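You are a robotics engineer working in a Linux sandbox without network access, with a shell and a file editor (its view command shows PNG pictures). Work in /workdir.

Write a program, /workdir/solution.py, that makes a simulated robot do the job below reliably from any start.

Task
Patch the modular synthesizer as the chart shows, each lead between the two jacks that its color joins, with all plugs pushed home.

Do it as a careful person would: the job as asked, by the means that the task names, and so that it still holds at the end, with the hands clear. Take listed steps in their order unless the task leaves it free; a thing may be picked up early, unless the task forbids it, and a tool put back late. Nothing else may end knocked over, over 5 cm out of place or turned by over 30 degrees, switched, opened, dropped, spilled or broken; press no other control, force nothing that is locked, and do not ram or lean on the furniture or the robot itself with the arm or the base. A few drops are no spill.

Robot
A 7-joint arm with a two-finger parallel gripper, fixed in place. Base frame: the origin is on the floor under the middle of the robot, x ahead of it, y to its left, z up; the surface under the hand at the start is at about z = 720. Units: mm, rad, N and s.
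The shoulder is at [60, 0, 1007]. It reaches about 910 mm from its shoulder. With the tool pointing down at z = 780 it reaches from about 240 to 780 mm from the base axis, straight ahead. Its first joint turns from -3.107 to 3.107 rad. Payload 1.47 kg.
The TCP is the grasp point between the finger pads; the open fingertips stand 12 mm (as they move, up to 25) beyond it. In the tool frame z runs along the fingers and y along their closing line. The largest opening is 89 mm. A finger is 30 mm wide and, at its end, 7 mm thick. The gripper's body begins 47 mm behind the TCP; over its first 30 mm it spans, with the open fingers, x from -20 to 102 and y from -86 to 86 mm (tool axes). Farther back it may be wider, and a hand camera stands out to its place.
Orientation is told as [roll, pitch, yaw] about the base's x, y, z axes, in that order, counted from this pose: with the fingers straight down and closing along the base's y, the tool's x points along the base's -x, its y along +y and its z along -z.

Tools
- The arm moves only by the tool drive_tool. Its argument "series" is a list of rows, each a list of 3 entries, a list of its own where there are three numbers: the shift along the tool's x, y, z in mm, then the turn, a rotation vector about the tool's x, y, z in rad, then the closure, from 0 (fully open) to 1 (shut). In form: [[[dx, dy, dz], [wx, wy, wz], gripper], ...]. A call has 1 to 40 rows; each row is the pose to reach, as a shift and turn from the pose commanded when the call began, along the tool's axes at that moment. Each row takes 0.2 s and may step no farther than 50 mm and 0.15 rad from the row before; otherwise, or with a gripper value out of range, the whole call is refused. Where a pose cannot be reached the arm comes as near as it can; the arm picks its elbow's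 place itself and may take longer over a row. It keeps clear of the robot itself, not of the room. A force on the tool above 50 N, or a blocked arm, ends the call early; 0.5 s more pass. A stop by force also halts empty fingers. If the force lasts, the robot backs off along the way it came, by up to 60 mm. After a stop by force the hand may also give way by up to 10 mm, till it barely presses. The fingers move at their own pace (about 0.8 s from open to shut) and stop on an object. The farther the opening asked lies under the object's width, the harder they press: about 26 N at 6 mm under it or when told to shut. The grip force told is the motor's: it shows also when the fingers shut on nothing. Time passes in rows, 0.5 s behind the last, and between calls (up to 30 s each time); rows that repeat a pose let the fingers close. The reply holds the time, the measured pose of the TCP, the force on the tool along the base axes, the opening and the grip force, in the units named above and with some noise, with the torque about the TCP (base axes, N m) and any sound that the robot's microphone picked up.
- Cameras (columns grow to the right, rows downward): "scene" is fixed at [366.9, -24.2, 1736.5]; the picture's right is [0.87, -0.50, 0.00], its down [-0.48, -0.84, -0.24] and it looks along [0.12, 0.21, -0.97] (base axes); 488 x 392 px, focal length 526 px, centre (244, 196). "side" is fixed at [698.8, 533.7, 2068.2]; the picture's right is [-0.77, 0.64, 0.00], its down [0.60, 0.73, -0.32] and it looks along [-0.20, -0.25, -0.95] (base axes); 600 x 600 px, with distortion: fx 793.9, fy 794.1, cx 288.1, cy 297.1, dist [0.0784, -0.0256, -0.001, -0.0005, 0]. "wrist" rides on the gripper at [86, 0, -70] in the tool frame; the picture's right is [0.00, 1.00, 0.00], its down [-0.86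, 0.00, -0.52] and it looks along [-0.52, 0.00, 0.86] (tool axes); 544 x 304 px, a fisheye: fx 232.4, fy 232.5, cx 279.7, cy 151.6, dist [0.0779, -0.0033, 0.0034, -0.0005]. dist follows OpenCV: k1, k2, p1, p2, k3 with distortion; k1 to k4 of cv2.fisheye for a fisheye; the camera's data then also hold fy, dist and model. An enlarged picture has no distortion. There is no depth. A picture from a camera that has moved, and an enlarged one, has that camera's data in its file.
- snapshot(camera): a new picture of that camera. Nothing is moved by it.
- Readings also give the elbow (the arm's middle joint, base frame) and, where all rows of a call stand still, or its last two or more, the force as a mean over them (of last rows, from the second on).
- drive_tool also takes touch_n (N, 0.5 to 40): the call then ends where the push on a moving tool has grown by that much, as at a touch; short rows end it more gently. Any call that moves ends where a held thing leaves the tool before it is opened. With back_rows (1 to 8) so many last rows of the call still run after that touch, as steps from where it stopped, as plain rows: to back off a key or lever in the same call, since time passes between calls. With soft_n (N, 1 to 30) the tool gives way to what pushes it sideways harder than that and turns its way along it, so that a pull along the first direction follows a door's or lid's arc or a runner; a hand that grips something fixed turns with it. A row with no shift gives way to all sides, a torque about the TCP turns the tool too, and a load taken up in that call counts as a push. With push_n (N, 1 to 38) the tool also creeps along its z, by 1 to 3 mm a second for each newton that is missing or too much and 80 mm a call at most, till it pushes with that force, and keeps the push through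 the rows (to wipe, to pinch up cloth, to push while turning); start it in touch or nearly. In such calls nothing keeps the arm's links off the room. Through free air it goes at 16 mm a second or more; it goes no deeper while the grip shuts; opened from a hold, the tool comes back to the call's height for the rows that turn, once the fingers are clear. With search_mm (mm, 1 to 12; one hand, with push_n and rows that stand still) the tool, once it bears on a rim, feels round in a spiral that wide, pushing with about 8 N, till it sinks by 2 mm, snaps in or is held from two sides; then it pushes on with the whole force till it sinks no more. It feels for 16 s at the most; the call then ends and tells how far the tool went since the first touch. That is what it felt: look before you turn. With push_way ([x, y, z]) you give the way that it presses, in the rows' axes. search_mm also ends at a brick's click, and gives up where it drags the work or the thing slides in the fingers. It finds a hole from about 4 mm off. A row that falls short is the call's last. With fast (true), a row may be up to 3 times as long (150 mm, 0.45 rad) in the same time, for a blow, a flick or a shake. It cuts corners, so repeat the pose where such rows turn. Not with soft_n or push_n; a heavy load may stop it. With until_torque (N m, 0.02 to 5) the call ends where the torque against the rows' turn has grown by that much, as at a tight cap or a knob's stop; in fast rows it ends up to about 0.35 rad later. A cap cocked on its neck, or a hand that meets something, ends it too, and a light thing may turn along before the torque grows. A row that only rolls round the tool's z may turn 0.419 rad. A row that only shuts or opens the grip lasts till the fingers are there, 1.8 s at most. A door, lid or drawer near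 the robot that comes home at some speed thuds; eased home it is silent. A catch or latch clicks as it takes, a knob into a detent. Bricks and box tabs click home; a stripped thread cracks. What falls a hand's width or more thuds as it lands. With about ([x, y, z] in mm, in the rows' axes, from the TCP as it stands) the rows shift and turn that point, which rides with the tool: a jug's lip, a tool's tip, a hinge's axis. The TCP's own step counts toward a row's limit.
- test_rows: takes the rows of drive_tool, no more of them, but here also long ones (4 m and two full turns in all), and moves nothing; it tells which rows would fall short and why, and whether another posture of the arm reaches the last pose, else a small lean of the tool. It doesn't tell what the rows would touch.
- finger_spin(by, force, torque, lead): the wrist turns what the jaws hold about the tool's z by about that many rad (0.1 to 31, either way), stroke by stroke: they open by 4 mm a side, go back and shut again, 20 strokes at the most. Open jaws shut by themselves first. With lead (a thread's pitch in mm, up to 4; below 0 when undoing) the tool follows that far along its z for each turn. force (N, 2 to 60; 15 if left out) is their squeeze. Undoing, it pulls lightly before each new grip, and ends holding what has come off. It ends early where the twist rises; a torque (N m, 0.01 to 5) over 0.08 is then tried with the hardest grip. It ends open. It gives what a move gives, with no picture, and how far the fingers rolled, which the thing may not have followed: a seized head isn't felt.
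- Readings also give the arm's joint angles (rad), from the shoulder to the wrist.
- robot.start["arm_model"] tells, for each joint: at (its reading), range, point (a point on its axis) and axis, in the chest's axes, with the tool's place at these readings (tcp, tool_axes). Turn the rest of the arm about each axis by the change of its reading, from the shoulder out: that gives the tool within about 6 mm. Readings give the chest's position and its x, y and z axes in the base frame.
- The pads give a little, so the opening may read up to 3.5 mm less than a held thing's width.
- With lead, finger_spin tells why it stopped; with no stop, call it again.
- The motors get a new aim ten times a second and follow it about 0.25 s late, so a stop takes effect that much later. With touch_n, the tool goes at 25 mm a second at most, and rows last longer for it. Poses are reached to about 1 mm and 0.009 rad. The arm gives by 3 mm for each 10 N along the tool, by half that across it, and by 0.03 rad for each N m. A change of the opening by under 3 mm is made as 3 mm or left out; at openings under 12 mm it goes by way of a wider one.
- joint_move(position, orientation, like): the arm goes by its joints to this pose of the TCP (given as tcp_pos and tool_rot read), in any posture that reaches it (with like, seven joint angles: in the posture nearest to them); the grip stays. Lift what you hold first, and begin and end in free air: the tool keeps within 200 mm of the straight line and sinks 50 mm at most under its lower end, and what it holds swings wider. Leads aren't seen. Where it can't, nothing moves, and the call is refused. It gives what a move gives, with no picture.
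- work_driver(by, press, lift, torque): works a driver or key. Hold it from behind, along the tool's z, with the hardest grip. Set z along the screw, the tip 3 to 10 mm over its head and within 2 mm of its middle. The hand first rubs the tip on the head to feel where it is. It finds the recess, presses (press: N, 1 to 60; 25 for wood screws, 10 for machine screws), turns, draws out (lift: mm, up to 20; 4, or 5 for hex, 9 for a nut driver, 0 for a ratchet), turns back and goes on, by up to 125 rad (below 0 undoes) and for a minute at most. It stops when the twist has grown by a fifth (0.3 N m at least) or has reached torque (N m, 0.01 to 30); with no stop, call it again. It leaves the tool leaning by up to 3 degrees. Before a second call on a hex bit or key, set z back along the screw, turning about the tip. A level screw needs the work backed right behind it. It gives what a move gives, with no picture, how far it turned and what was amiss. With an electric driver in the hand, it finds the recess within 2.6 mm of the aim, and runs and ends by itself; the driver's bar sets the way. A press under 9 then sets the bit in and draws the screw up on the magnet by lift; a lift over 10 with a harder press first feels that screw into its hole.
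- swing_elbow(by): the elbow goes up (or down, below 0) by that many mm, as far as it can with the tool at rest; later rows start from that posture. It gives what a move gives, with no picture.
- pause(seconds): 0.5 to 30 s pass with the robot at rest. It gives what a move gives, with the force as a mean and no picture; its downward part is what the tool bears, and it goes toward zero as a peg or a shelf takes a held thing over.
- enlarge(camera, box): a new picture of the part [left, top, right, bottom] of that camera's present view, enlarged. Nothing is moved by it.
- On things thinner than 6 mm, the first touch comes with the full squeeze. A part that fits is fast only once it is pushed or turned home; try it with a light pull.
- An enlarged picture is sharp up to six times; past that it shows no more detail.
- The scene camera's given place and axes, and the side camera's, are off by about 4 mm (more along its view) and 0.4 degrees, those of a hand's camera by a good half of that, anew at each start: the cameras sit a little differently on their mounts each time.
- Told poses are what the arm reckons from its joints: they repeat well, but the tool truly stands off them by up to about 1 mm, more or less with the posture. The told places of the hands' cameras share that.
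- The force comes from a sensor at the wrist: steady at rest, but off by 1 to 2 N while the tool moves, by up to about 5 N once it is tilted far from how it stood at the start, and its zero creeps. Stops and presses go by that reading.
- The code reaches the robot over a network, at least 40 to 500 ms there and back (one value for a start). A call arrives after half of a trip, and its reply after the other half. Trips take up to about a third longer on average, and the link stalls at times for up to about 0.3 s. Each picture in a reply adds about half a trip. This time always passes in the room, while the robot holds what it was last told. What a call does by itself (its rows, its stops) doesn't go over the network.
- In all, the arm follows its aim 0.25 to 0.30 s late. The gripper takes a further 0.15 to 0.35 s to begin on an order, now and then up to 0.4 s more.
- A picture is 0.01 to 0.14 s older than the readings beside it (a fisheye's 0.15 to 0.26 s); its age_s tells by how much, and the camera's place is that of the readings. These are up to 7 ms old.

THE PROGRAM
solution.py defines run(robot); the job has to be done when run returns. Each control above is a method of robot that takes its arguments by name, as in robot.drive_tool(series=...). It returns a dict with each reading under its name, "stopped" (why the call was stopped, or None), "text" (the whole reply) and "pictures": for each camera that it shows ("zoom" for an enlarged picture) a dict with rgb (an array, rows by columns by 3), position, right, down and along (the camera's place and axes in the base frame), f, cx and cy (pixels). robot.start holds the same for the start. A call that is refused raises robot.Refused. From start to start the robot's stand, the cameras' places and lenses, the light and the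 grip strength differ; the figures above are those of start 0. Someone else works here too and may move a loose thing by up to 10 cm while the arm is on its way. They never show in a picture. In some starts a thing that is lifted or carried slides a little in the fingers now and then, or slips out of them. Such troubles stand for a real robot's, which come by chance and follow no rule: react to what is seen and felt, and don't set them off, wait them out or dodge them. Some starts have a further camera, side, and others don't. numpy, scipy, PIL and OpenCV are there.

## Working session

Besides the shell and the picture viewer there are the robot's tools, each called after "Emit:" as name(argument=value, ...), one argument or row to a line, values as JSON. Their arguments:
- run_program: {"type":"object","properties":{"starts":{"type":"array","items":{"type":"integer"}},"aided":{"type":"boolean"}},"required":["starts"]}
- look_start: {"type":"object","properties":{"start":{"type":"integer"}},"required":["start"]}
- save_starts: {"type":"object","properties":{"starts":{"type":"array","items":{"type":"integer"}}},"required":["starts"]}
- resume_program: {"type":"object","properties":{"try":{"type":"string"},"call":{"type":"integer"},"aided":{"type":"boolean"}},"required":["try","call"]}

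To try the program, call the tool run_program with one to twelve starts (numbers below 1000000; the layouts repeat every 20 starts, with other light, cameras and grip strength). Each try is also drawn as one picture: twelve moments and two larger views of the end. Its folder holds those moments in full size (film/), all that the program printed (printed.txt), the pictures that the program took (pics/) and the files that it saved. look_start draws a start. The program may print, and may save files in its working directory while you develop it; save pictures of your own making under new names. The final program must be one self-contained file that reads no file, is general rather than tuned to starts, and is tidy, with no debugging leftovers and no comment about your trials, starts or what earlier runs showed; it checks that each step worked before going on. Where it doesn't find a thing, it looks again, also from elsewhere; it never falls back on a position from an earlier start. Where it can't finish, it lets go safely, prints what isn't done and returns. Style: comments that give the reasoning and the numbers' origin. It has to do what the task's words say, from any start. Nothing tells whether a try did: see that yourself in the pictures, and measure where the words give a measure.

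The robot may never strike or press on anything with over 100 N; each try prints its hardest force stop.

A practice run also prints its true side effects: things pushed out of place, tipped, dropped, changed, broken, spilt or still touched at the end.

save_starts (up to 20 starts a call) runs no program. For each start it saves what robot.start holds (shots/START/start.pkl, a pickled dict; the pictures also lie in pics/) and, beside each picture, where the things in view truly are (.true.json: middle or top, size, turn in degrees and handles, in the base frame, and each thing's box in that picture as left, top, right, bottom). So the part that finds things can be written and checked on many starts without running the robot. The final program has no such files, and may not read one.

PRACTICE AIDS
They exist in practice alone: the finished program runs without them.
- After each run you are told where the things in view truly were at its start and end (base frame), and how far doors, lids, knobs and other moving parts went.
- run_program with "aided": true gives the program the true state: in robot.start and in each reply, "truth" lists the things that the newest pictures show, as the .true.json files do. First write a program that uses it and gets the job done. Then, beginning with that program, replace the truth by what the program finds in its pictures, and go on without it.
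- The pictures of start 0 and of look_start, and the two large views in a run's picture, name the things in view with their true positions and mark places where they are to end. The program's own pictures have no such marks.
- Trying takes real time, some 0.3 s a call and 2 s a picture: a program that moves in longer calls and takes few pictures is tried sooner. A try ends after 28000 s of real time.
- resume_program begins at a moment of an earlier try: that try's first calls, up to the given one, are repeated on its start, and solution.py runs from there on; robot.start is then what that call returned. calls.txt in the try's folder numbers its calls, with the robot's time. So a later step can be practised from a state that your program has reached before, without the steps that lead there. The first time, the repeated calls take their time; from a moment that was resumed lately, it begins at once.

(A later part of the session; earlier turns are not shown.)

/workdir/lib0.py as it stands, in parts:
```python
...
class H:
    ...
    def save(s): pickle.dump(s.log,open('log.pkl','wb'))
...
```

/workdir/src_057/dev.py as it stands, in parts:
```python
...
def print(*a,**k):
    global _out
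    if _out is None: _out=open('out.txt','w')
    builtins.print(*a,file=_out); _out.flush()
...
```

Emit:
run_program(
  starts=[56,57,58,59,60,61,62,63,64,65,66,67],
)

```text
start 56: the program ran to its end; ended at 1196 s after 533 calls; force stops 0; side effects: none; picture: runs/058_start56/film.png
truly, at the start (base frame, mm): red patch lead middle [338.0, 522.0, 732.0]; red patch plug middle [225.0, 441.0, 737.0], turned -45.0 degrees; red patch plug middle [257.0, 409.0, 737.0], turned -45.0 degrees; yellow patch lead middle [805.0, 55.0, 732.0]; yellow patch plug middle [692.0, -26.0, 737.0], turned -45.0 degrees; yellow patch plug middle [724.0, -58.0, 737.0], turned -45.0 degrees; green patch lead middle [406.0, 455.0, 732.0]; green patch plug middle [292.0, 374.0, 737.0], turned -45.0 degrees; green patch plug middle [324.0, 342.0, 737.0], turned -45.0 degrees; blue patch lead middle [737.0, 122.0, 732.0]; blue patch plug middle [625.0, 41.0, 737.0], turned -45.0 degrees; blue patch plug middle [656.0, 10.0, 737.0], turned -45.0 degrees; white patch lead middle [486.0, 156.0, 732.0]; white patch plug middle [373.0, 237.0, 737.0], turned -145.0 degrees; white patch plug middle [405.0, 269.0, 737.0], turned 62.0 degrees; modular synthesizer case middle [559.0, 276.0, 759.0], turned -45.0 degrees
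truly, at the end (base frame, mm): red patch lead middle [523.0, 405.0, 797.0]; red patch plug middle [486.0, 366.0, 786.0], turned -132.0 degrees; red patch plug middle [527.0, 325.0, 786.0], turned -84.0 degrees; yellow patch lead middle [539.0, 370.0, 816.0]; yellow patch plug middle [568.0, 284.0, 786.0], turned -30.0 degrees; yellow patch plug middle [452.0, 333.0, 786.0], turned 19.0 degrees; green patch lead middle [565.0, 351.0, 818.0]; green patch plug middle [493.0, 291.0, 786.0], turned -50.0 degrees; green patch plug middle [609.0, 243.0, 786.0], turned -86.0 degrees; blue patch lead middle [637.0, 234.0, 825.0]; blue patch plug middle [534.0, 250.0, 786.0], turned -36.0 degrees; blue patch plug middle [616.0, 168.0, 786.0], turned 1.0 degrees; white patch lead middle [590.0, 284.0, 828.0]; white patch plug middle [650.0, 202.0, 786.0], turned 165.0 degrees; white patch plug middle [575.0, 209.0, 786.0], turned 94.0 degrees; modular synthesizer case middle [559.0, 276.0, 759.0], turned -45.0 degrees
All ten plugs are home.

start 57: the program ran to its end; ended at 1154 s after 521 calls; force stops 0; side effects: none; picture: runs/058_start57/film.png
truly, at the start (base frame, mm): red patch lead middle [303.0, 628.0, 732.0]; red patch plug middle [190.0, 547.0, 737.0], turned -45.0 degrees; red patch plug middle [222.0, 515.0, 737.0], turned -45.0 degrees; yellow patch lead middle [770.0, 162.0, 732.0]; yellow patch plug middle [657.0, 80.0, 737.0], turned -45.0 degrees; yellow patch plug middle [688.0, 48.0, 737.0], turned -45.0 degrees; green patch lead middle [370.0, 561.0, 732.0]; green patch plug middle [257.0, 480.0, 737.0], turned -45.0 degrees; green patch plug middle [289.0, 448.0, 737.0], turned -45.0 degrees; blue patch lead middle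 [702.0, 229.0, 732.0]; blue patch plug middle [589.0, 148.0, 737.0], turned -45.0 degrees; blue patch plug middle [621.0, 116.0, 737.0], turned -45.0 degrees; white patch lead middle [451.0, 262.0, 732.0]; white patch plug middle [338.0, 343.0, 737.0], turned -145.0 degrees; white patch plug middle [369.0, 375.0, 737.0], turned 62.0 degrees; modular synthesizer case middle [523.0, 382.0, 759.0], turned -45.0 degrees
truly, at the end (base frame, mm): red patch lead middle [475.0, 520.0, 797.0]; red patch plug middle [450.0, 473.0, 786.0], turned -121.0 degrees; red patch plug middle [491.0, 432.0, 786.0], turned -70.0 degrees; yellow patch lead middle [502.0, 476.0, 815.0]; yellow patch plug middle [532.0, 391.0, 786.0], turned -33.0 degrees; yellow patch plug middle [416.0, 439.0, 786.0], turned 19.0 degrees; green patch lead middle [519.0, 455.0, 819.0]; green patch plug middle [457.0, 398.0, 786.0], turned -41.0 degrees; green patch plug middle [573.0, 350.0, 786.0], turned -67.0 degrees; blue patch lead middle [599.0, 349.0, 824.0]; blue patch plug middle [498.0, 357.0, 786.0], turned -25.0 degrees; blue patch plug middle [580.0, 275.0, 786.0], turned 1.0 degrees; white patch lead middle [555.0, 390.0, 828.0]; white patch plug middle [614.0, 309.0, 786.0], turned -178.0 degrees; white patch plug middle [539.0, 316.0, 786.0], turned 113.0 degrees; modular synthesizer case middle [524.0, 382.0, 759.0], turned -45.0 degrees
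All ten plugs are home.

start 58: the program ran to its end; ended at 1331 s after 522 calls; force stops 0; side effects: none; picture: runs/058_start58/film.png
truly, at the start (base frame, mm): red patch lead middle [303.0, 628.0, 732.0]; red patch plug middle [190.0, 547.0, 737.0], turned -45.0 degrees; red patch plug middle [222.0, 515.0, 737.0], turned -45.0 degrees; yellow patch lead middle [770.0, 161.0, 732.0]; yellow patch plug middle [657.0, 80.0, 737.0], turned -45.0 degrees; yellow patch plug middle [688.0, 48.0, 737.0], turned -45.0 degrees; green patch lead middle [370.0, 561.0, 732.0]; green patch plug middle [257.0, 480.0, 737.0], turned -45.0 degrees; green patch plug middle [289.0, 448.0, 737.0], turned -45.0 degrees; blue patch lead middle [702.0, 228.0, 732.0]; blue patch plug middle [589.0, 147.0, 737.0], turned -45.0 degrees; blue patch plug middle [621.0, 116.0, 737.0], turned -45.0 degrees; white patch lead middle [451.0, 262.0, 732.0]; white patch plug middle [338.0, 343.0, 737.0], turned -145.0 degrees; white patch plug middle [370.0, 375.0, 737.0], turned 62.0 degrees; modular synthesizer case middle [523.0, 382.0, 759.0], turned -45.0 degrees
truly, at the end (base frame, mm): red patch lead middle [474.0, 520.0, 797.0]; red patch plug middle [450.0, 473.0, 786.0], turned -121.0 degrees; red patch plug middle [491.0, 432.0, 786.0], turned -75.0 degrees; yellow patch lead middle [502.0, 476.0, 815.0]; yellow patch plug middle [532.0, 391.0, 786.0], turned -38.0 degrees; yellow patch plug middle [416.0, 439.0, 786.0], turned 19.0 degrees; green patch lead middle [521.0, 455.0, 818.0]; green patch plug middle [457.0, 398.0, 786.0], turned -40.0 degrees; green patch plug middle [573.0, 350.0, 786.0], turned -82.0 degrees; blue patch lead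 middle [599.0, 349.0, 824.0]; blue patch plug middle [498.0, 357.0, 786.0], turned -25.0 degrees; blue patch plug middle [580.0, 275.0, 786.0], turned 2.0 degrees; white patch lead middle [553.0, 391.0, 828.0]; white patch plug middle [614.0, 309.0, 786.0], turned 164.0 degrees; white patch plug middle [539.0, 316.0, 786.0], turned 95.0 degrees; modular synthesizer case middle [524.0, 382.0, 759.0], turned -45.0 degrees
All ten plugs are home.

start 59: the program ran to its end; ended at 1182 s after 524 calls; force stops 0; side effects: none; picture: runs/058_start59/film.png
truly, at the start (base frame, mm): red patch lead middle [303.0, 628.0, 732.0]; red patch plug middle [190.0, 547.0, 737.0], turned -45.0 degrees; red patch plug middle [222.0, 515.0, 737.0], turned -45.0 degrees; yellow patch lead middle [770.0, 161.0, 732.0]; yellow patch plug middle [657.0, 80.0, 737.0], turned -45.0 degrees; yellow patch plug middle [688.0, 48.0, 737.0], turned -45.0 degrees; green patch lead middle [370.0, 561.0, 732.0]; green patch plug middle [257.0, 480.0, 737.0], turned -45.0 degrees; green patch plug middle [289.0, 448.0, 737.0], turned -45.0 degrees; blue patch lead middle [702.0, 228.0, 732.0]; blue patch plug middle [589.0, 147.0, 737.0], turned -45.0 degrees; blue patch plug middle [621.0, 116.0, 737.0], turned -45.0 degrees; white patch lead middle [451.0, 262.0, 732.0]; white patch plug middle [338.0, 343.0, 737.0], turned -145.0 degrees; white patch plug middle [370.0, 375.0, 737.0], turned 62.0 degrees; modular synthesizer case middle [523.0, 382.0, 759.0], turned -45.0 degrees
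truly, at the end (base frame, mm): red patch lead middle [484.0, 515.0, 794.0]; red patch plug middle [450.0, 473.0, 786.0], turned -124.0 degrees; red patch plug middle [491.0, 432.0, 786.0], turned -57.0 degrees; yellow patch lead middle [501.0, 475.0, 812.0]; yellow patch plug middle [532.0, 391.0, 786.0], turned -19.0 degrees; yellow patch plug middle [416.0, 439.0, 786.0], turned 18.0 degrees; green patch lead middle [532.0, 455.0, 819.0]; green patch plug middle [457.0, 398.0, 786.0], turned -42.0 degrees; green patch plug middle [573.0, 350.0, 786.0], turned -85.0 degrees; blue patch lead middle [599.0, 347.0, 824.0]; blue patch plug middle [498.0, 357.0, 786.0], turned -29.0 degrees; blue patch plug middle [580.0, 274.0, 786.0], turned 1.0 degrees; white patch lead middle [549.0, 389.0, 830.0]; white patch plug middle [614.0, 308.0, 786.0], turned 165.0 degrees; white patch plug middle [539.0, 316.0, 786.0], turned 94.0 degrees; modular synthesizer case middle [524.0, 382.0, 759.0], turned -45.0 degrees
All ten plugs are home.

start 60: the program ran to its end; ended at 1382 s after 597 calls; force stops 0; side effects: none; picture: runs/058_start60/film.png
truly, at the start (base frame, mm): red patch lead middle [268.0, 522.0, 732.0]; red patch plug middle [154.0, 441.0, 737.0], turned -45.0 degrees; red patch plug middle [186.0, 409.0, 737.0], turned -45.0 degrees; yellow patch lead middle [734.0, 56.0, 732.0]; yellow patch plug middle [621.0, -26.0, 737.0], turned -45.0 degrees; yellow patch plug middle [653.0, -58.0, 737.0], turned -45.0 degrees; green patch lead middle [335.0, 455.0, 732.0]; green patch plug middle [222.0, 374.0, 737.0], turned -45.0 degrees; green patch plug middle [254.0, 342.0, 737.0], turned -45.0 degrees; blue patch lead middle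 [667.0, 123.0, 732.0]; blue patch plug middle [554.0, 41.0, 737.0], turned -45.0 degrees; blue patch plug middle [586.0, 10.0, 737.0], turned -45.0 degrees; white patch lead middle [415.0, 156.0, 732.0]; white patch plug middle [302.0, 237.0, 737.0], turned -145.0 degrees; white patch plug middle [334.0, 269.0, 737.0], turned 62.0 degrees; modular synthesizer case middle [488.0, 276.0, 759.0], turned -45.0 degrees
truly, at the end (base frame, mm): red patch lead middle [448.0, 409.0, 794.0]; red patch plug middle [414.0, 368.0, 786.0], turned -123.0 degrees; red patch plug middle [455.0, 327.0, 786.0], turned -75.0 degrees; yellow patch lead middle [470.0, 366.0, 814.0]; yellow patch plug middle [496.0, 285.0, 786.0], turned -46.0 degrees; yellow patch plug middle [380.0, 334.0, 786.0], turned 3.0 degrees; green patch lead middle [491.0, 350.0, 818.0]; green patch plug middle [421.0, 293.0, 786.0], turned -56.0 degrees; green patch plug middle [536.0, 244.0, 786.0], turned -84.0 degrees; blue patch lead middle [549.0, 199.0, 830.0]; blue patch plug middle [461.0, 252.0, 786.0], turned -53.0 degrees; blue patch plug middle [543.0, 169.0, 786.0], turned 1.0 degrees; white patch lead middle [524.0, 286.0, 829.0]; white patch plug middle [577.0, 203.0, 786.0], turned -179.0 degrees; white patch plug middle [502.0, 210.0, 786.0], turned 110.0 degrees; modular synthesizer case middle [487.0, 277.0, 759.0], turned -45.0 degrees
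Trying again: the yellow plug did not swing down.
All ten plugs are home.

start 61: the program ran to its end; ended at 1327 s after 518 calls; force stops 0; side effects: none; picture: runs/058_start61/film.png
truly, at the start (base frame, mm): red patch lead middle [197.0, 663.0, 732.0]; red patch plug middle [84.0, 582.0, 737.0], turned -45.0 degrees; red patch plug middle [116.0, 550.0, 737.0], turned -45.0 degrees; yellow patch lead middle [664.0, 197.0, 732.0]; yellow patch plug middle [551.0, 115.0, 737.0], turned -45.0 degrees; yellow patch plug middle [582.0, 84.0, 737.0], turned -45.0 degrees; green patch lead middle [264.0, 596.0, 732.0]; green patch plug middle [151.0, 515.0, 737.0], turned -45.0 degrees; green patch plug middle [183.0, 483.0, 737.0], turned -45.0 degrees; blue patch lead middle [596.0, 264.0, 732.0]; blue patch plug middle [483.0, 183.0, 737.0], turned -45.0 degrees; blue patch plug middle [515.0, 151.0, 737.0], turned -45.0 degrees; white patch lead middle [345.0, 298.0, 732.0]; white patch plug middle [232.0, 379.0, 737.0], turned -145.0 degrees; white patch plug middle [263.0, 410.0, 737.0], turned 62.0 degrees; modular synthesizer case middle [417.0, 417.0, 759.0], turned -45.0 degrees
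truly, at the end (base frame, mm): red patch lead middle [328.0, 529.0, 798.0]; red patch plug middle [344.0, 508.0, 786.0], turned -110.0 degrees; red patch plug middle [385.0, 467.0, 786.0], turned -46.0 degrees; yellow patch lead middle [393.0, 507.0, 805.0]; yellow patch plug middle [426.0, 426.0, 786.0], turned -9.0 degrees; yellow patch plug middle [310.0, 474.0, 786.0], turned 28.0 degrees; green patch lead middle [417.0, 490.0, 811.0]; green patch plug middle [351.0, 433.0, 786.0], turned -33.0 degrees; green patch plug middle [467.0, 385.0, 786.0], turned -72.0 degrees; blue patch lead middle [492.0, 388.0, 826.0]; blue patch plug middle [392.0, 392.0, 786.0], turned -15.0 degrees; blue patch plug middle [474.0, 310.0, 786.0], turned 11.0 degrees; white patch lead middle [447.0, 424.0, 825.0]; white patch plug middle [508.0, 344.0, 786.0], turned 174.0 degrees; white patch plug middle [433.0, 351.0, 786.0], turned 100.0 degrees; modular synthesizer case middle [418.0, 417.0, 759.0], turned -45.0 degrees
All ten plugs are home.

start 62: the program ran to its end; ended at 1183 s after 534 calls; force stops 0; side effects: none; picture: runs/058_start62/film.png
truly, at the start (base frame, mm): red patch lead middle [303.0, 699.0, 732.0]; red patch plug middle [190.0, 618.0, 737.0], turned -45.0 degrees; red patch plug middle [222.0, 586.0, 737.0], turned -45.0 degrees; yellow patch lead middle [770.0, 232.0, 732.0]; yellow patch plug middle [657.0, 151.0, 737.0], turned -45.0 degrees; yellow patch plug middle [688.0, 119.0, 737.0], turned -45.0 degrees; green patch lead middle [370.0, 632.0, 732.0]; green patch plug middle [257.0, 551.0, 737.0], turned -45.0 degrees; green patch plug middle [289.0, 519.0, 737.0], turned -45.0 degrees; blue patch lead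 middle [702.0, 299.0, 732.0]; blue patch plug middle [589.0, 218.0, 737.0], turned -45.0 degrees; blue patch plug middle [621.0, 186.0, 737.0], turned -45.0 degrees; white patch lead middle [451.0, 333.0, 732.0]; white patch plug middle [338.0, 414.0, 737.0], turned -145.0 degrees; white patch plug middle [370.0, 446.0, 737.0], turned 62.0 degrees
truly, at the end (base frame, mm): red patch lead middle [453.0, 589.0, 799.0]; red patch plug middle [450.0, 543.0, 786.0], turned -120.0 degrees; red patch plug middle [491.0, 502.0, 786.0], turned -47.0 degrees; yellow patch lead middle [500.0, 545.0, 815.0]; yellow patch plug middle [532.0, 461.0, 786.0], turned -15.0 degrees; yellow patch plug middle [416.0, 509.0, 786.0], turned 26.0 degrees; green patch lead middle [520.0, 525.0, 819.0]; green patch plug middle [457.0, 468.0, 787.0], turned -48.0 degrees; green patch plug middle [573.0, 420.0, 786.0], turned -57.0 degrees; blue patch lead middle [599.0, 424.0, 827.0]; blue patch plug middle [498.0, 427.0, 786.0], turned -25.0 degrees; blue patch plug middle [580.0, 345.0, 786.0], turned 11.0 degrees; white patch lead middle [551.0, 459.0, 831.0]; white patch plug middle [614.0, 379.0, 786.0], turned -169.0 degrees; white patch plug middle [539.0, 386.0, 786.0], turned 108.0 degrees; modular synthesizer case middle [524.0, 453.0, 759.0], turned -45.0 degrees
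All ten plugs are home.

start 63: the program ran to its end; ended at 1146 s after 535 calls; force stops 0; side effects: none; picture: runs/058_start63/film.png
truly, at the start (base frame, mm): red patch lead middle [232.0, 557.0, 732.0]; red patch plug middle [119.0, 476.0, 737.0], turned -45.0 degrees; red patch plug middle [151.0, 444.0, 737.0], turned -45.0 degrees; yellow patch lead middle [699.0, 91.0, 732.0]; yellow patch plug middle [586.0, 9.0, 737.0], turned -45.0 degrees; yellow patch plug middle [618.0, -22.0, 737.0], turned -45.0 degrees; green patch lead middle [299.0, 490.0, 732.0]; green patch plug middle [186.0, 409.0, 737.0], turned -45.0 degrees; green patch plug middle [218.0, 377.0, 737.0], turned -45.0 degrees; blue patch lead middle [631.0, 158.0, 732.0]; blue patch plug middle [519.0, 77.0, 737.0], turned -45.0 degrees; blue patch plug middle [550.0, 45.0, 737.0], turned -45.0 degrees; white patch lead middle [380.0, 192.0, 732.0]; white patch plug middle [267.0, 273.0, 737.0], turned -145.0 degrees; white patch plug middle [299.0, 304.0, 737.0], turned 62.0 degrees; modular synthesizer case middle [453.0, 311.0, 759.0], turned -45.0 degrees
truly, at the end (base frame, mm): red patch lead middle [421.0, 440.0, 793.0]; red patch plug middle [379.0, 402.0, 786.0], turned -123.0 degrees; red patch plug middle [420.0, 361.0, 786.0], turned -75.0 degrees; yellow patch lead middle [434.0, 403.0, 810.0]; yellow patch plug middle [461.0, 320.0, 786.0], turned -19.0 degrees; yellow patch plug middle [346.0, 368.0, 786.0], turned 20.0 degrees; green patch lead middle [454.0, 384.0, 814.0]; green patch plug middle [387.0, 327.0, 786.0], turned -41.0 degrees; green patch plug middle [502.0, 279.0, 786.0], turned -83.0 degrees; blue patch lead middle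 [530.0, 274.0, 824.0]; blue patch plug middle [428.0, 286.0, 786.0], turned -42.0 degrees; blue patch plug middle [509.0, 204.0, 786.0], turned 1.0 degrees; white patch lead middle [490.0, 320.0, 825.0]; white patch plug middle [543.0, 238.0, 786.0], turned -178.0 degrees; white patch plug middle [469.0, 245.0, 786.0], turned 111.0 degrees; modular synthesizer case middle [453.0, 311.0, 759.0], turned -45.0 degrees
All ten plugs are home.

start 64: the program ran to its end; ended at 1224 s after 523 calls; force stops 0; side effects: none; picture: runs/058_start64/film.png
truly, at the start (base frame, mm): red patch lead middle [338.0, 522.0, 732.0]; red patch plug middle [225.0, 441.0, 737.0], turned -45.0 degrees; red patch plug middle [257.0, 409.0, 737.0], turned -45.0 degrees; yellow patch lead middle [805.0, 55.0, 732.0]; yellow patch plug middle [692.0, -26.0, 737.0], turned -45.0 degrees; yellow patch plug middle [724.0, -58.0, 737.0], turned -45.0 degrees; green patch lead middle [406.0, 455.0, 732.0]; green patch plug middle [292.0, 374.0, 737.0], turned -45.0 degrees; green patch plug middle [324.0, 342.0, 737.0], turned -45.0 degrees; blue patch lead middle [737.0, 122.0, 732.0]; blue patch plug middle [625.0, 41.0, 737.0], turned -45.0 degrees; blue patch plug middle [656.0, 10.0, 737.0], turned -45.0 degrees; white patch lead middle [486.0, 156.0, 732.0]; white patch plug middle [373.0, 237.0, 737.0], turned -145.0 degrees; white patch plug middle [405.0, 269.0, 737.0], turned 62.0 degrees; modular synthesizer case middle [559.0, 276.0, 759.0], turned -45.0 degrees
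truly, at the end (base frame, mm): red patch lead middle [523.0, 404.0, 795.0]; red patch plug middle [486.0, 366.0, 786.0], turned -131.0 degrees; red patch plug middle [527.0, 325.0, 786.0], turned -85.0 degrees; yellow patch lead middle [539.0, 367.0, 809.0]; yellow patch plug middle [568.0, 284.0, 786.0], turned -47.0 degrees; yellow patch plug middle [452.0, 333.0, 786.0], turned 20.0 degrees; green patch lead middle [573.0, 349.0, 816.0]; green patch plug middle [493.0, 291.0, 786.0], turned -51.0 degrees; green patch plug middle [609.0, 243.0, 786.0], turned -94.0 degrees; blue patch lead middle [622.0, 199.0, 833.0]; blue patch plug middle [534.0, 250.0, 786.0], turned -53.0 degrees; blue patch plug middle [616.0, 168.0, 786.0], turned 0.0 degrees; white patch lead middle [586.0, 282.0, 828.0]; white patch plug middle [650.0, 202.0, 786.0], turned 164.0 degrees; white patch plug middle [575.0, 209.0, 786.0], turned 94.0 degrees; modular synthesizer case middle [559.0, 276.0, 759.0], turned -45.0 degrees
All ten plugs are home.

start 65: the program ran to its end; ended at 1295 s after 541 calls; force stops 0; side effects: none; picture: runs/058_start65/film.png
truly, at the start (base frame, mm): red patch lead middle [303.0, 628.0, 732.0]; red patch plug middle [190.0, 547.0, 737.0], turned -45.0 degrees; red patch plug middle [222.0, 515.0, 737.0], turned -45.0 degrees; yellow patch lead middle [770.0, 161.0, 732.0]; yellow patch plug middle [657.0, 80.0, 737.0], turned -45.0 degrees; yellow patch plug middle [688.0, 48.0, 737.0], turned -45.0 degrees; green patch lead middle [370.0, 561.0, 732.0]; green patch plug middle [257.0, 480.0, 737.0], turned -45.0 degrees; green patch plug middle [289.0, 448.0, 737.0], turned -45.0 degrees; blue patch lead middle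 [702.0, 228.0, 732.0]; blue patch plug middle [589.0, 147.0, 737.0], turned -45.0 degrees; blue patch plug middle [621.0, 116.0, 737.0], turned -45.0 degrees; white patch lead middle [451.0, 262.0, 732.0]; white patch plug middle [338.0, 343.0, 737.0], turned -145.0 degrees; white patch plug middle [370.0, 375.0, 737.0], turned 62.0 degrees
truly, at the end (base frame, mm): red patch lead middle [484.0, 515.0, 794.0]; red patch plug middle [451.0, 473.0, 786.0], turned -124.0 degrees; red patch plug middle [492.0, 432.0, 786.0], turned -58.0 degrees; yellow patch lead middle [501.0, 475.0, 813.0]; yellow patch plug middle [533.0, 391.0, 786.0], turned -20.0 degrees; yellow patch plug middle [417.0, 439.0, 786.0], turned 17.0 degrees; green patch lead middle [523.0, 455.0, 816.0]; green patch plug middle [458.0, 398.0, 786.0], turned -58.0 degrees; green patch plug middle [574.0, 350.0, 786.0], turned -67.0 degrees; blue patch lead middle [599.0, 348.0, 823.0]; blue patch plug middle [499.0, 357.0, 786.0], turned -24.0 degrees; blue patch plug middle [580.0, 274.0, 786.0], turned 1.0 degrees; white patch lead middle [555.0, 390.0, 827.0]; white patch plug middle [614.0, 308.0, 786.0], turned -178.0 degrees; white patch plug middle [540.0, 316.0, 786.0], turned 103.0 degrees; modular synthesizer case middle [524.0, 382.0, 759.0], turned -45.0 degrees
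All ten plugs are home.

start 66: the program ran to its end; ended at 1167 s after 530 calls; force stops 0; side effects: none; picture: runs/058_start66/film.png
truly, at the start (base frame, mm): red patch lead middle [268.0, 522.0, 732.0]; red patch plug middle [155.0, 441.0, 737.0], turned -45.0 degrees; red patch plug middle [186.0, 409.0, 737.0], turned -45.0 degrees; yellow patch lead middle [734.0, 55.0, 732.0]; yellow patch plug middle [621.0, -26.0, 737.0], turned -45.0 degrees; yellow patch plug middle [653.0, -58.0, 737.0], turned -45.0 degrees; green patch lead middle [335.0, 455.0, 732.0]; green patch plug middle [222.0, 374.0, 737.0], turned -45.0 degrees; green patch plug middle [254.0, 342.0, 737.0], turned -45.0 degrees; blue patch lead middle [667.0, 122.0, 732.0]; blue patch plug middle [554.0, 41.0, 737.0], turned -45.0 degrees; blue patch plug middle [586.0, 10.0, 737.0], turned -45.0 degrees; white patch lead middle [415.0, 156.0, 732.0]; white patch plug middle [302.0, 237.0, 737.0], turned -145.0 degrees; white patch plug middle [334.0, 269.0, 737.0], turned 62.0 degrees; modular synthesizer case middle [488.0, 276.0, 759.0], turned -45.0 degrees
truly, at the end (base frame, mm): red patch lead middle [449.0, 406.0, 797.0]; red patch plug middle [415.0, 366.0, 786.0], turned -131.0 degrees; red patch plug middle [456.0, 326.0, 786.0], turned -76.0 degrees; yellow patch lead middle [470.0, 369.0, 816.0]; yellow patch plug middle [497.0, 285.0, 786.0], turned -39.0 degrees; yellow patch plug middle [381.0, 333.0, 786.0], turned 28.0 degrees; green patch lead middle [487.0, 350.0, 820.0]; green patch plug middle [422.0, 291.0, 786.0], turned -57.0 degrees; green patch plug middle [538.0, 244.0, 786.0], turned -68.0 degrees; blue patch lead middle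 [553.0, 200.0, 834.0]; blue patch plug middle [463.0, 251.0, 786.0], turned -35.0 degrees; blue patch plug middle [545.0, 168.0, 786.0], turned 1.0 degrees; white patch lead middle [524.0, 285.0, 830.0]; white patch plug middle [579.0, 202.0, 786.0], turned 163.0 degrees; white patch plug middle [504.0, 210.0, 786.0], turned 94.0 degrees; modular synthesizer case middle [488.0, 276.0, 759.0], turned -45.0 degrees
All ten plugs are home.

start 67: the program ran to its end; ended at 1160 s after 518 calls; force stops 0; side effects: none; picture: runs/058_start67/film.png
truly, at the start (base frame, mm): red patch lead middle [197.0, 663.0, 732.0]; red patch plug middle [84.0, 582.0, 737.0], turned -45.0 degrees; red patch plug middle [116.0, 550.0, 737.0], turned -45.0 degrees; yellow patch lead middle [664.0, 197.0, 732.0]; yellow patch plug middle [551.0, 116.0, 737.0], turned -45.0 degrees; yellow patch plug middle [582.0, 84.0, 737.0], turned -45.0 degrees; green patch lead middle [264.0, 596.0, 732.0]; green patch plug middle [151.0, 515.0, 737.0], turned -45.0 degrees; green patch plug middle [183.0, 483.0, 737.0], turned -45.0 degrees; blue patch lead middle [596.0, 264.0, 732.0]; blue patch plug middle [483.0, 183.0, 737.0], turned -45.0 degrees; blue patch plug middle [515.0, 151.0, 737.0], turned -45.0 degrees; white patch lead middle [344.0, 298.0, 732.0]; white patch plug middle [232.0, 379.0, 737.0], turned -145.0 degrees; white patch plug middle [263.0, 410.0, 737.0], turned 62.0 degrees; modular synthesizer case middle [417.0, 417.0, 759.0], turned -45.0 degrees
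truly, at the end (base frame, mm): red patch lead middle [348.0, 549.0, 796.0]; red patch plug middle [344.0, 508.0, 786.0], turned -110.0 degrees; red patch plug middle [385.0, 467.0, 786.0], turned -64.0 degrees; yellow patch lead middle [396.0, 510.0, 811.0]; yellow patch plug middle [426.0, 426.0, 786.0], turned -11.0 degrees; yellow patch plug middle [310.0, 474.0, 786.0], turned 28.0 degrees; green patch lead middle [410.0, 488.0, 818.0]; green patch plug middle [351.0, 433.0, 786.0], turned -22.0 degrees; green patch plug middle [467.0, 385.0, 786.0], turned -72.0 degrees; blue patch lead middle [494.0, 387.0, 824.0]; blue patch plug middle [392.0, 392.0, 786.0], turned -16.0 degrees; blue patch plug middle [474.0, 310.0, 786.0], turned 11.0 degrees; white patch lead middle [452.0, 426.0, 827.0]; white patch plug middle [508.0, 344.0, 786.0], turned 173.0 degrees; white patch plug middle [433.0, 351.0, 786.0], turned 93.0 degrees; modular synthesizer case middle [418.0, 418.0, 759.0], turned -45.0 degrees
All ten plugs are home.
```

```bash
cd /workdir; cmp solution.py final_058.py && echo same; for s in 56 57 58 59 60 61 62 63 64 65 66 67; do echo "== $s: $(cat runs/058_start$s/printed.txt | tr '\n' '|' | cut -c1-300)"; done; ls runs/058_start60; ls runs/058_start60/pics | tail -12; tail -5 runs/058_start60/calls.txt | cut -c1-300
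python3 - <<'E'
import glob
from PIL import Image, ImageDraw
ims=[]
for s in range(56,68):
    f=sorted(glob.glob(f'/workdir/runs/058_start{s}/pics/*zoom*.png'))
    im=Image.open(f[-1]).convert('RGB'); print(s,f[-1],im.size)
    im=im.resize((480,int(480*im.size[1]/im.size[0]))); ImageDraw.Draw(im).text((5,5),str(s),fill=(255,0,255)); ims.append(im)
w,h=ims[0].size
M=Image.new('RGB',(4*w,3*h))
for i,im in enumerate(ims): M.paste(im,((i%4)*w,(i//4)*h))
M.save('/workdir/v/end058.png')
E
```

```text
same
== 56: All ten plugs are home.|
== 57: All ten plugs are home.|
== 58: All ten plugs are home.|
== 59: All ten plugs are home.|
== 60: Trying again: the yellow plug did not swing down.|All ten plugs are home.|
== 61: All ten plugs are home.|
== 62: All ten plugs are home.|
== 63: All ten plugs are home.|
== 64: All ten plugs are home.|
== 65: All ten plugs are home.|
== 66: All ten plugs are home.|
== 67: All ten plugs are home.|
calls.txt
film
film.png
pics
printed.txt
solution.py
616_zoom.json
616_zoom.png
639_zoom.json
639_zoom.png
643_zoom.json
643_zoom.png
646_zoom.json
646_zoom.png
650_zoom.json
650_zoom.png
653_zoom.json
653_zoom.png
593 1374.9 s drive_tool
594 1375.3 s enlarge
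595 1376.8 s drive_tool
596 1377.9 s drive_tool
597 1381.4 s joint_move
56 /workdir/runs/058_start56/pics/585_zoom.png (544, 544)
57 /workdir/runs/058_start57/pics/572_zoom.png (544, 544)
58 /workdir/runs/058_start58/pics/575_zoom.png (544, 544)
59 /workdir/runs/058_start59/pics/575_zoom.png (544, 544)
60 /workdir/runs/058_start60/pics/653_zoom.png (544, 544)
61 /workdir/runs/058_start61/pics/571_zoom.png (544, 544)
62 /workdir/runs/058_start62/pics/586_zoom.png (544, 544)
63 /workdir/runs/058_start63/pics/584_zoom.png (544, 544)
64 /workdir/runs/058_start64/pics/576_zoom.png (544, 544)
65 /workdir/runs/058_start65/pics/596_zoom.png (544, 544)
66 /workdir/runs/058_start66/pics/581_zoom.png (544, 544)
67 /workdir/runs/058_start67/pics/569_zoom.png (544, 544)
```

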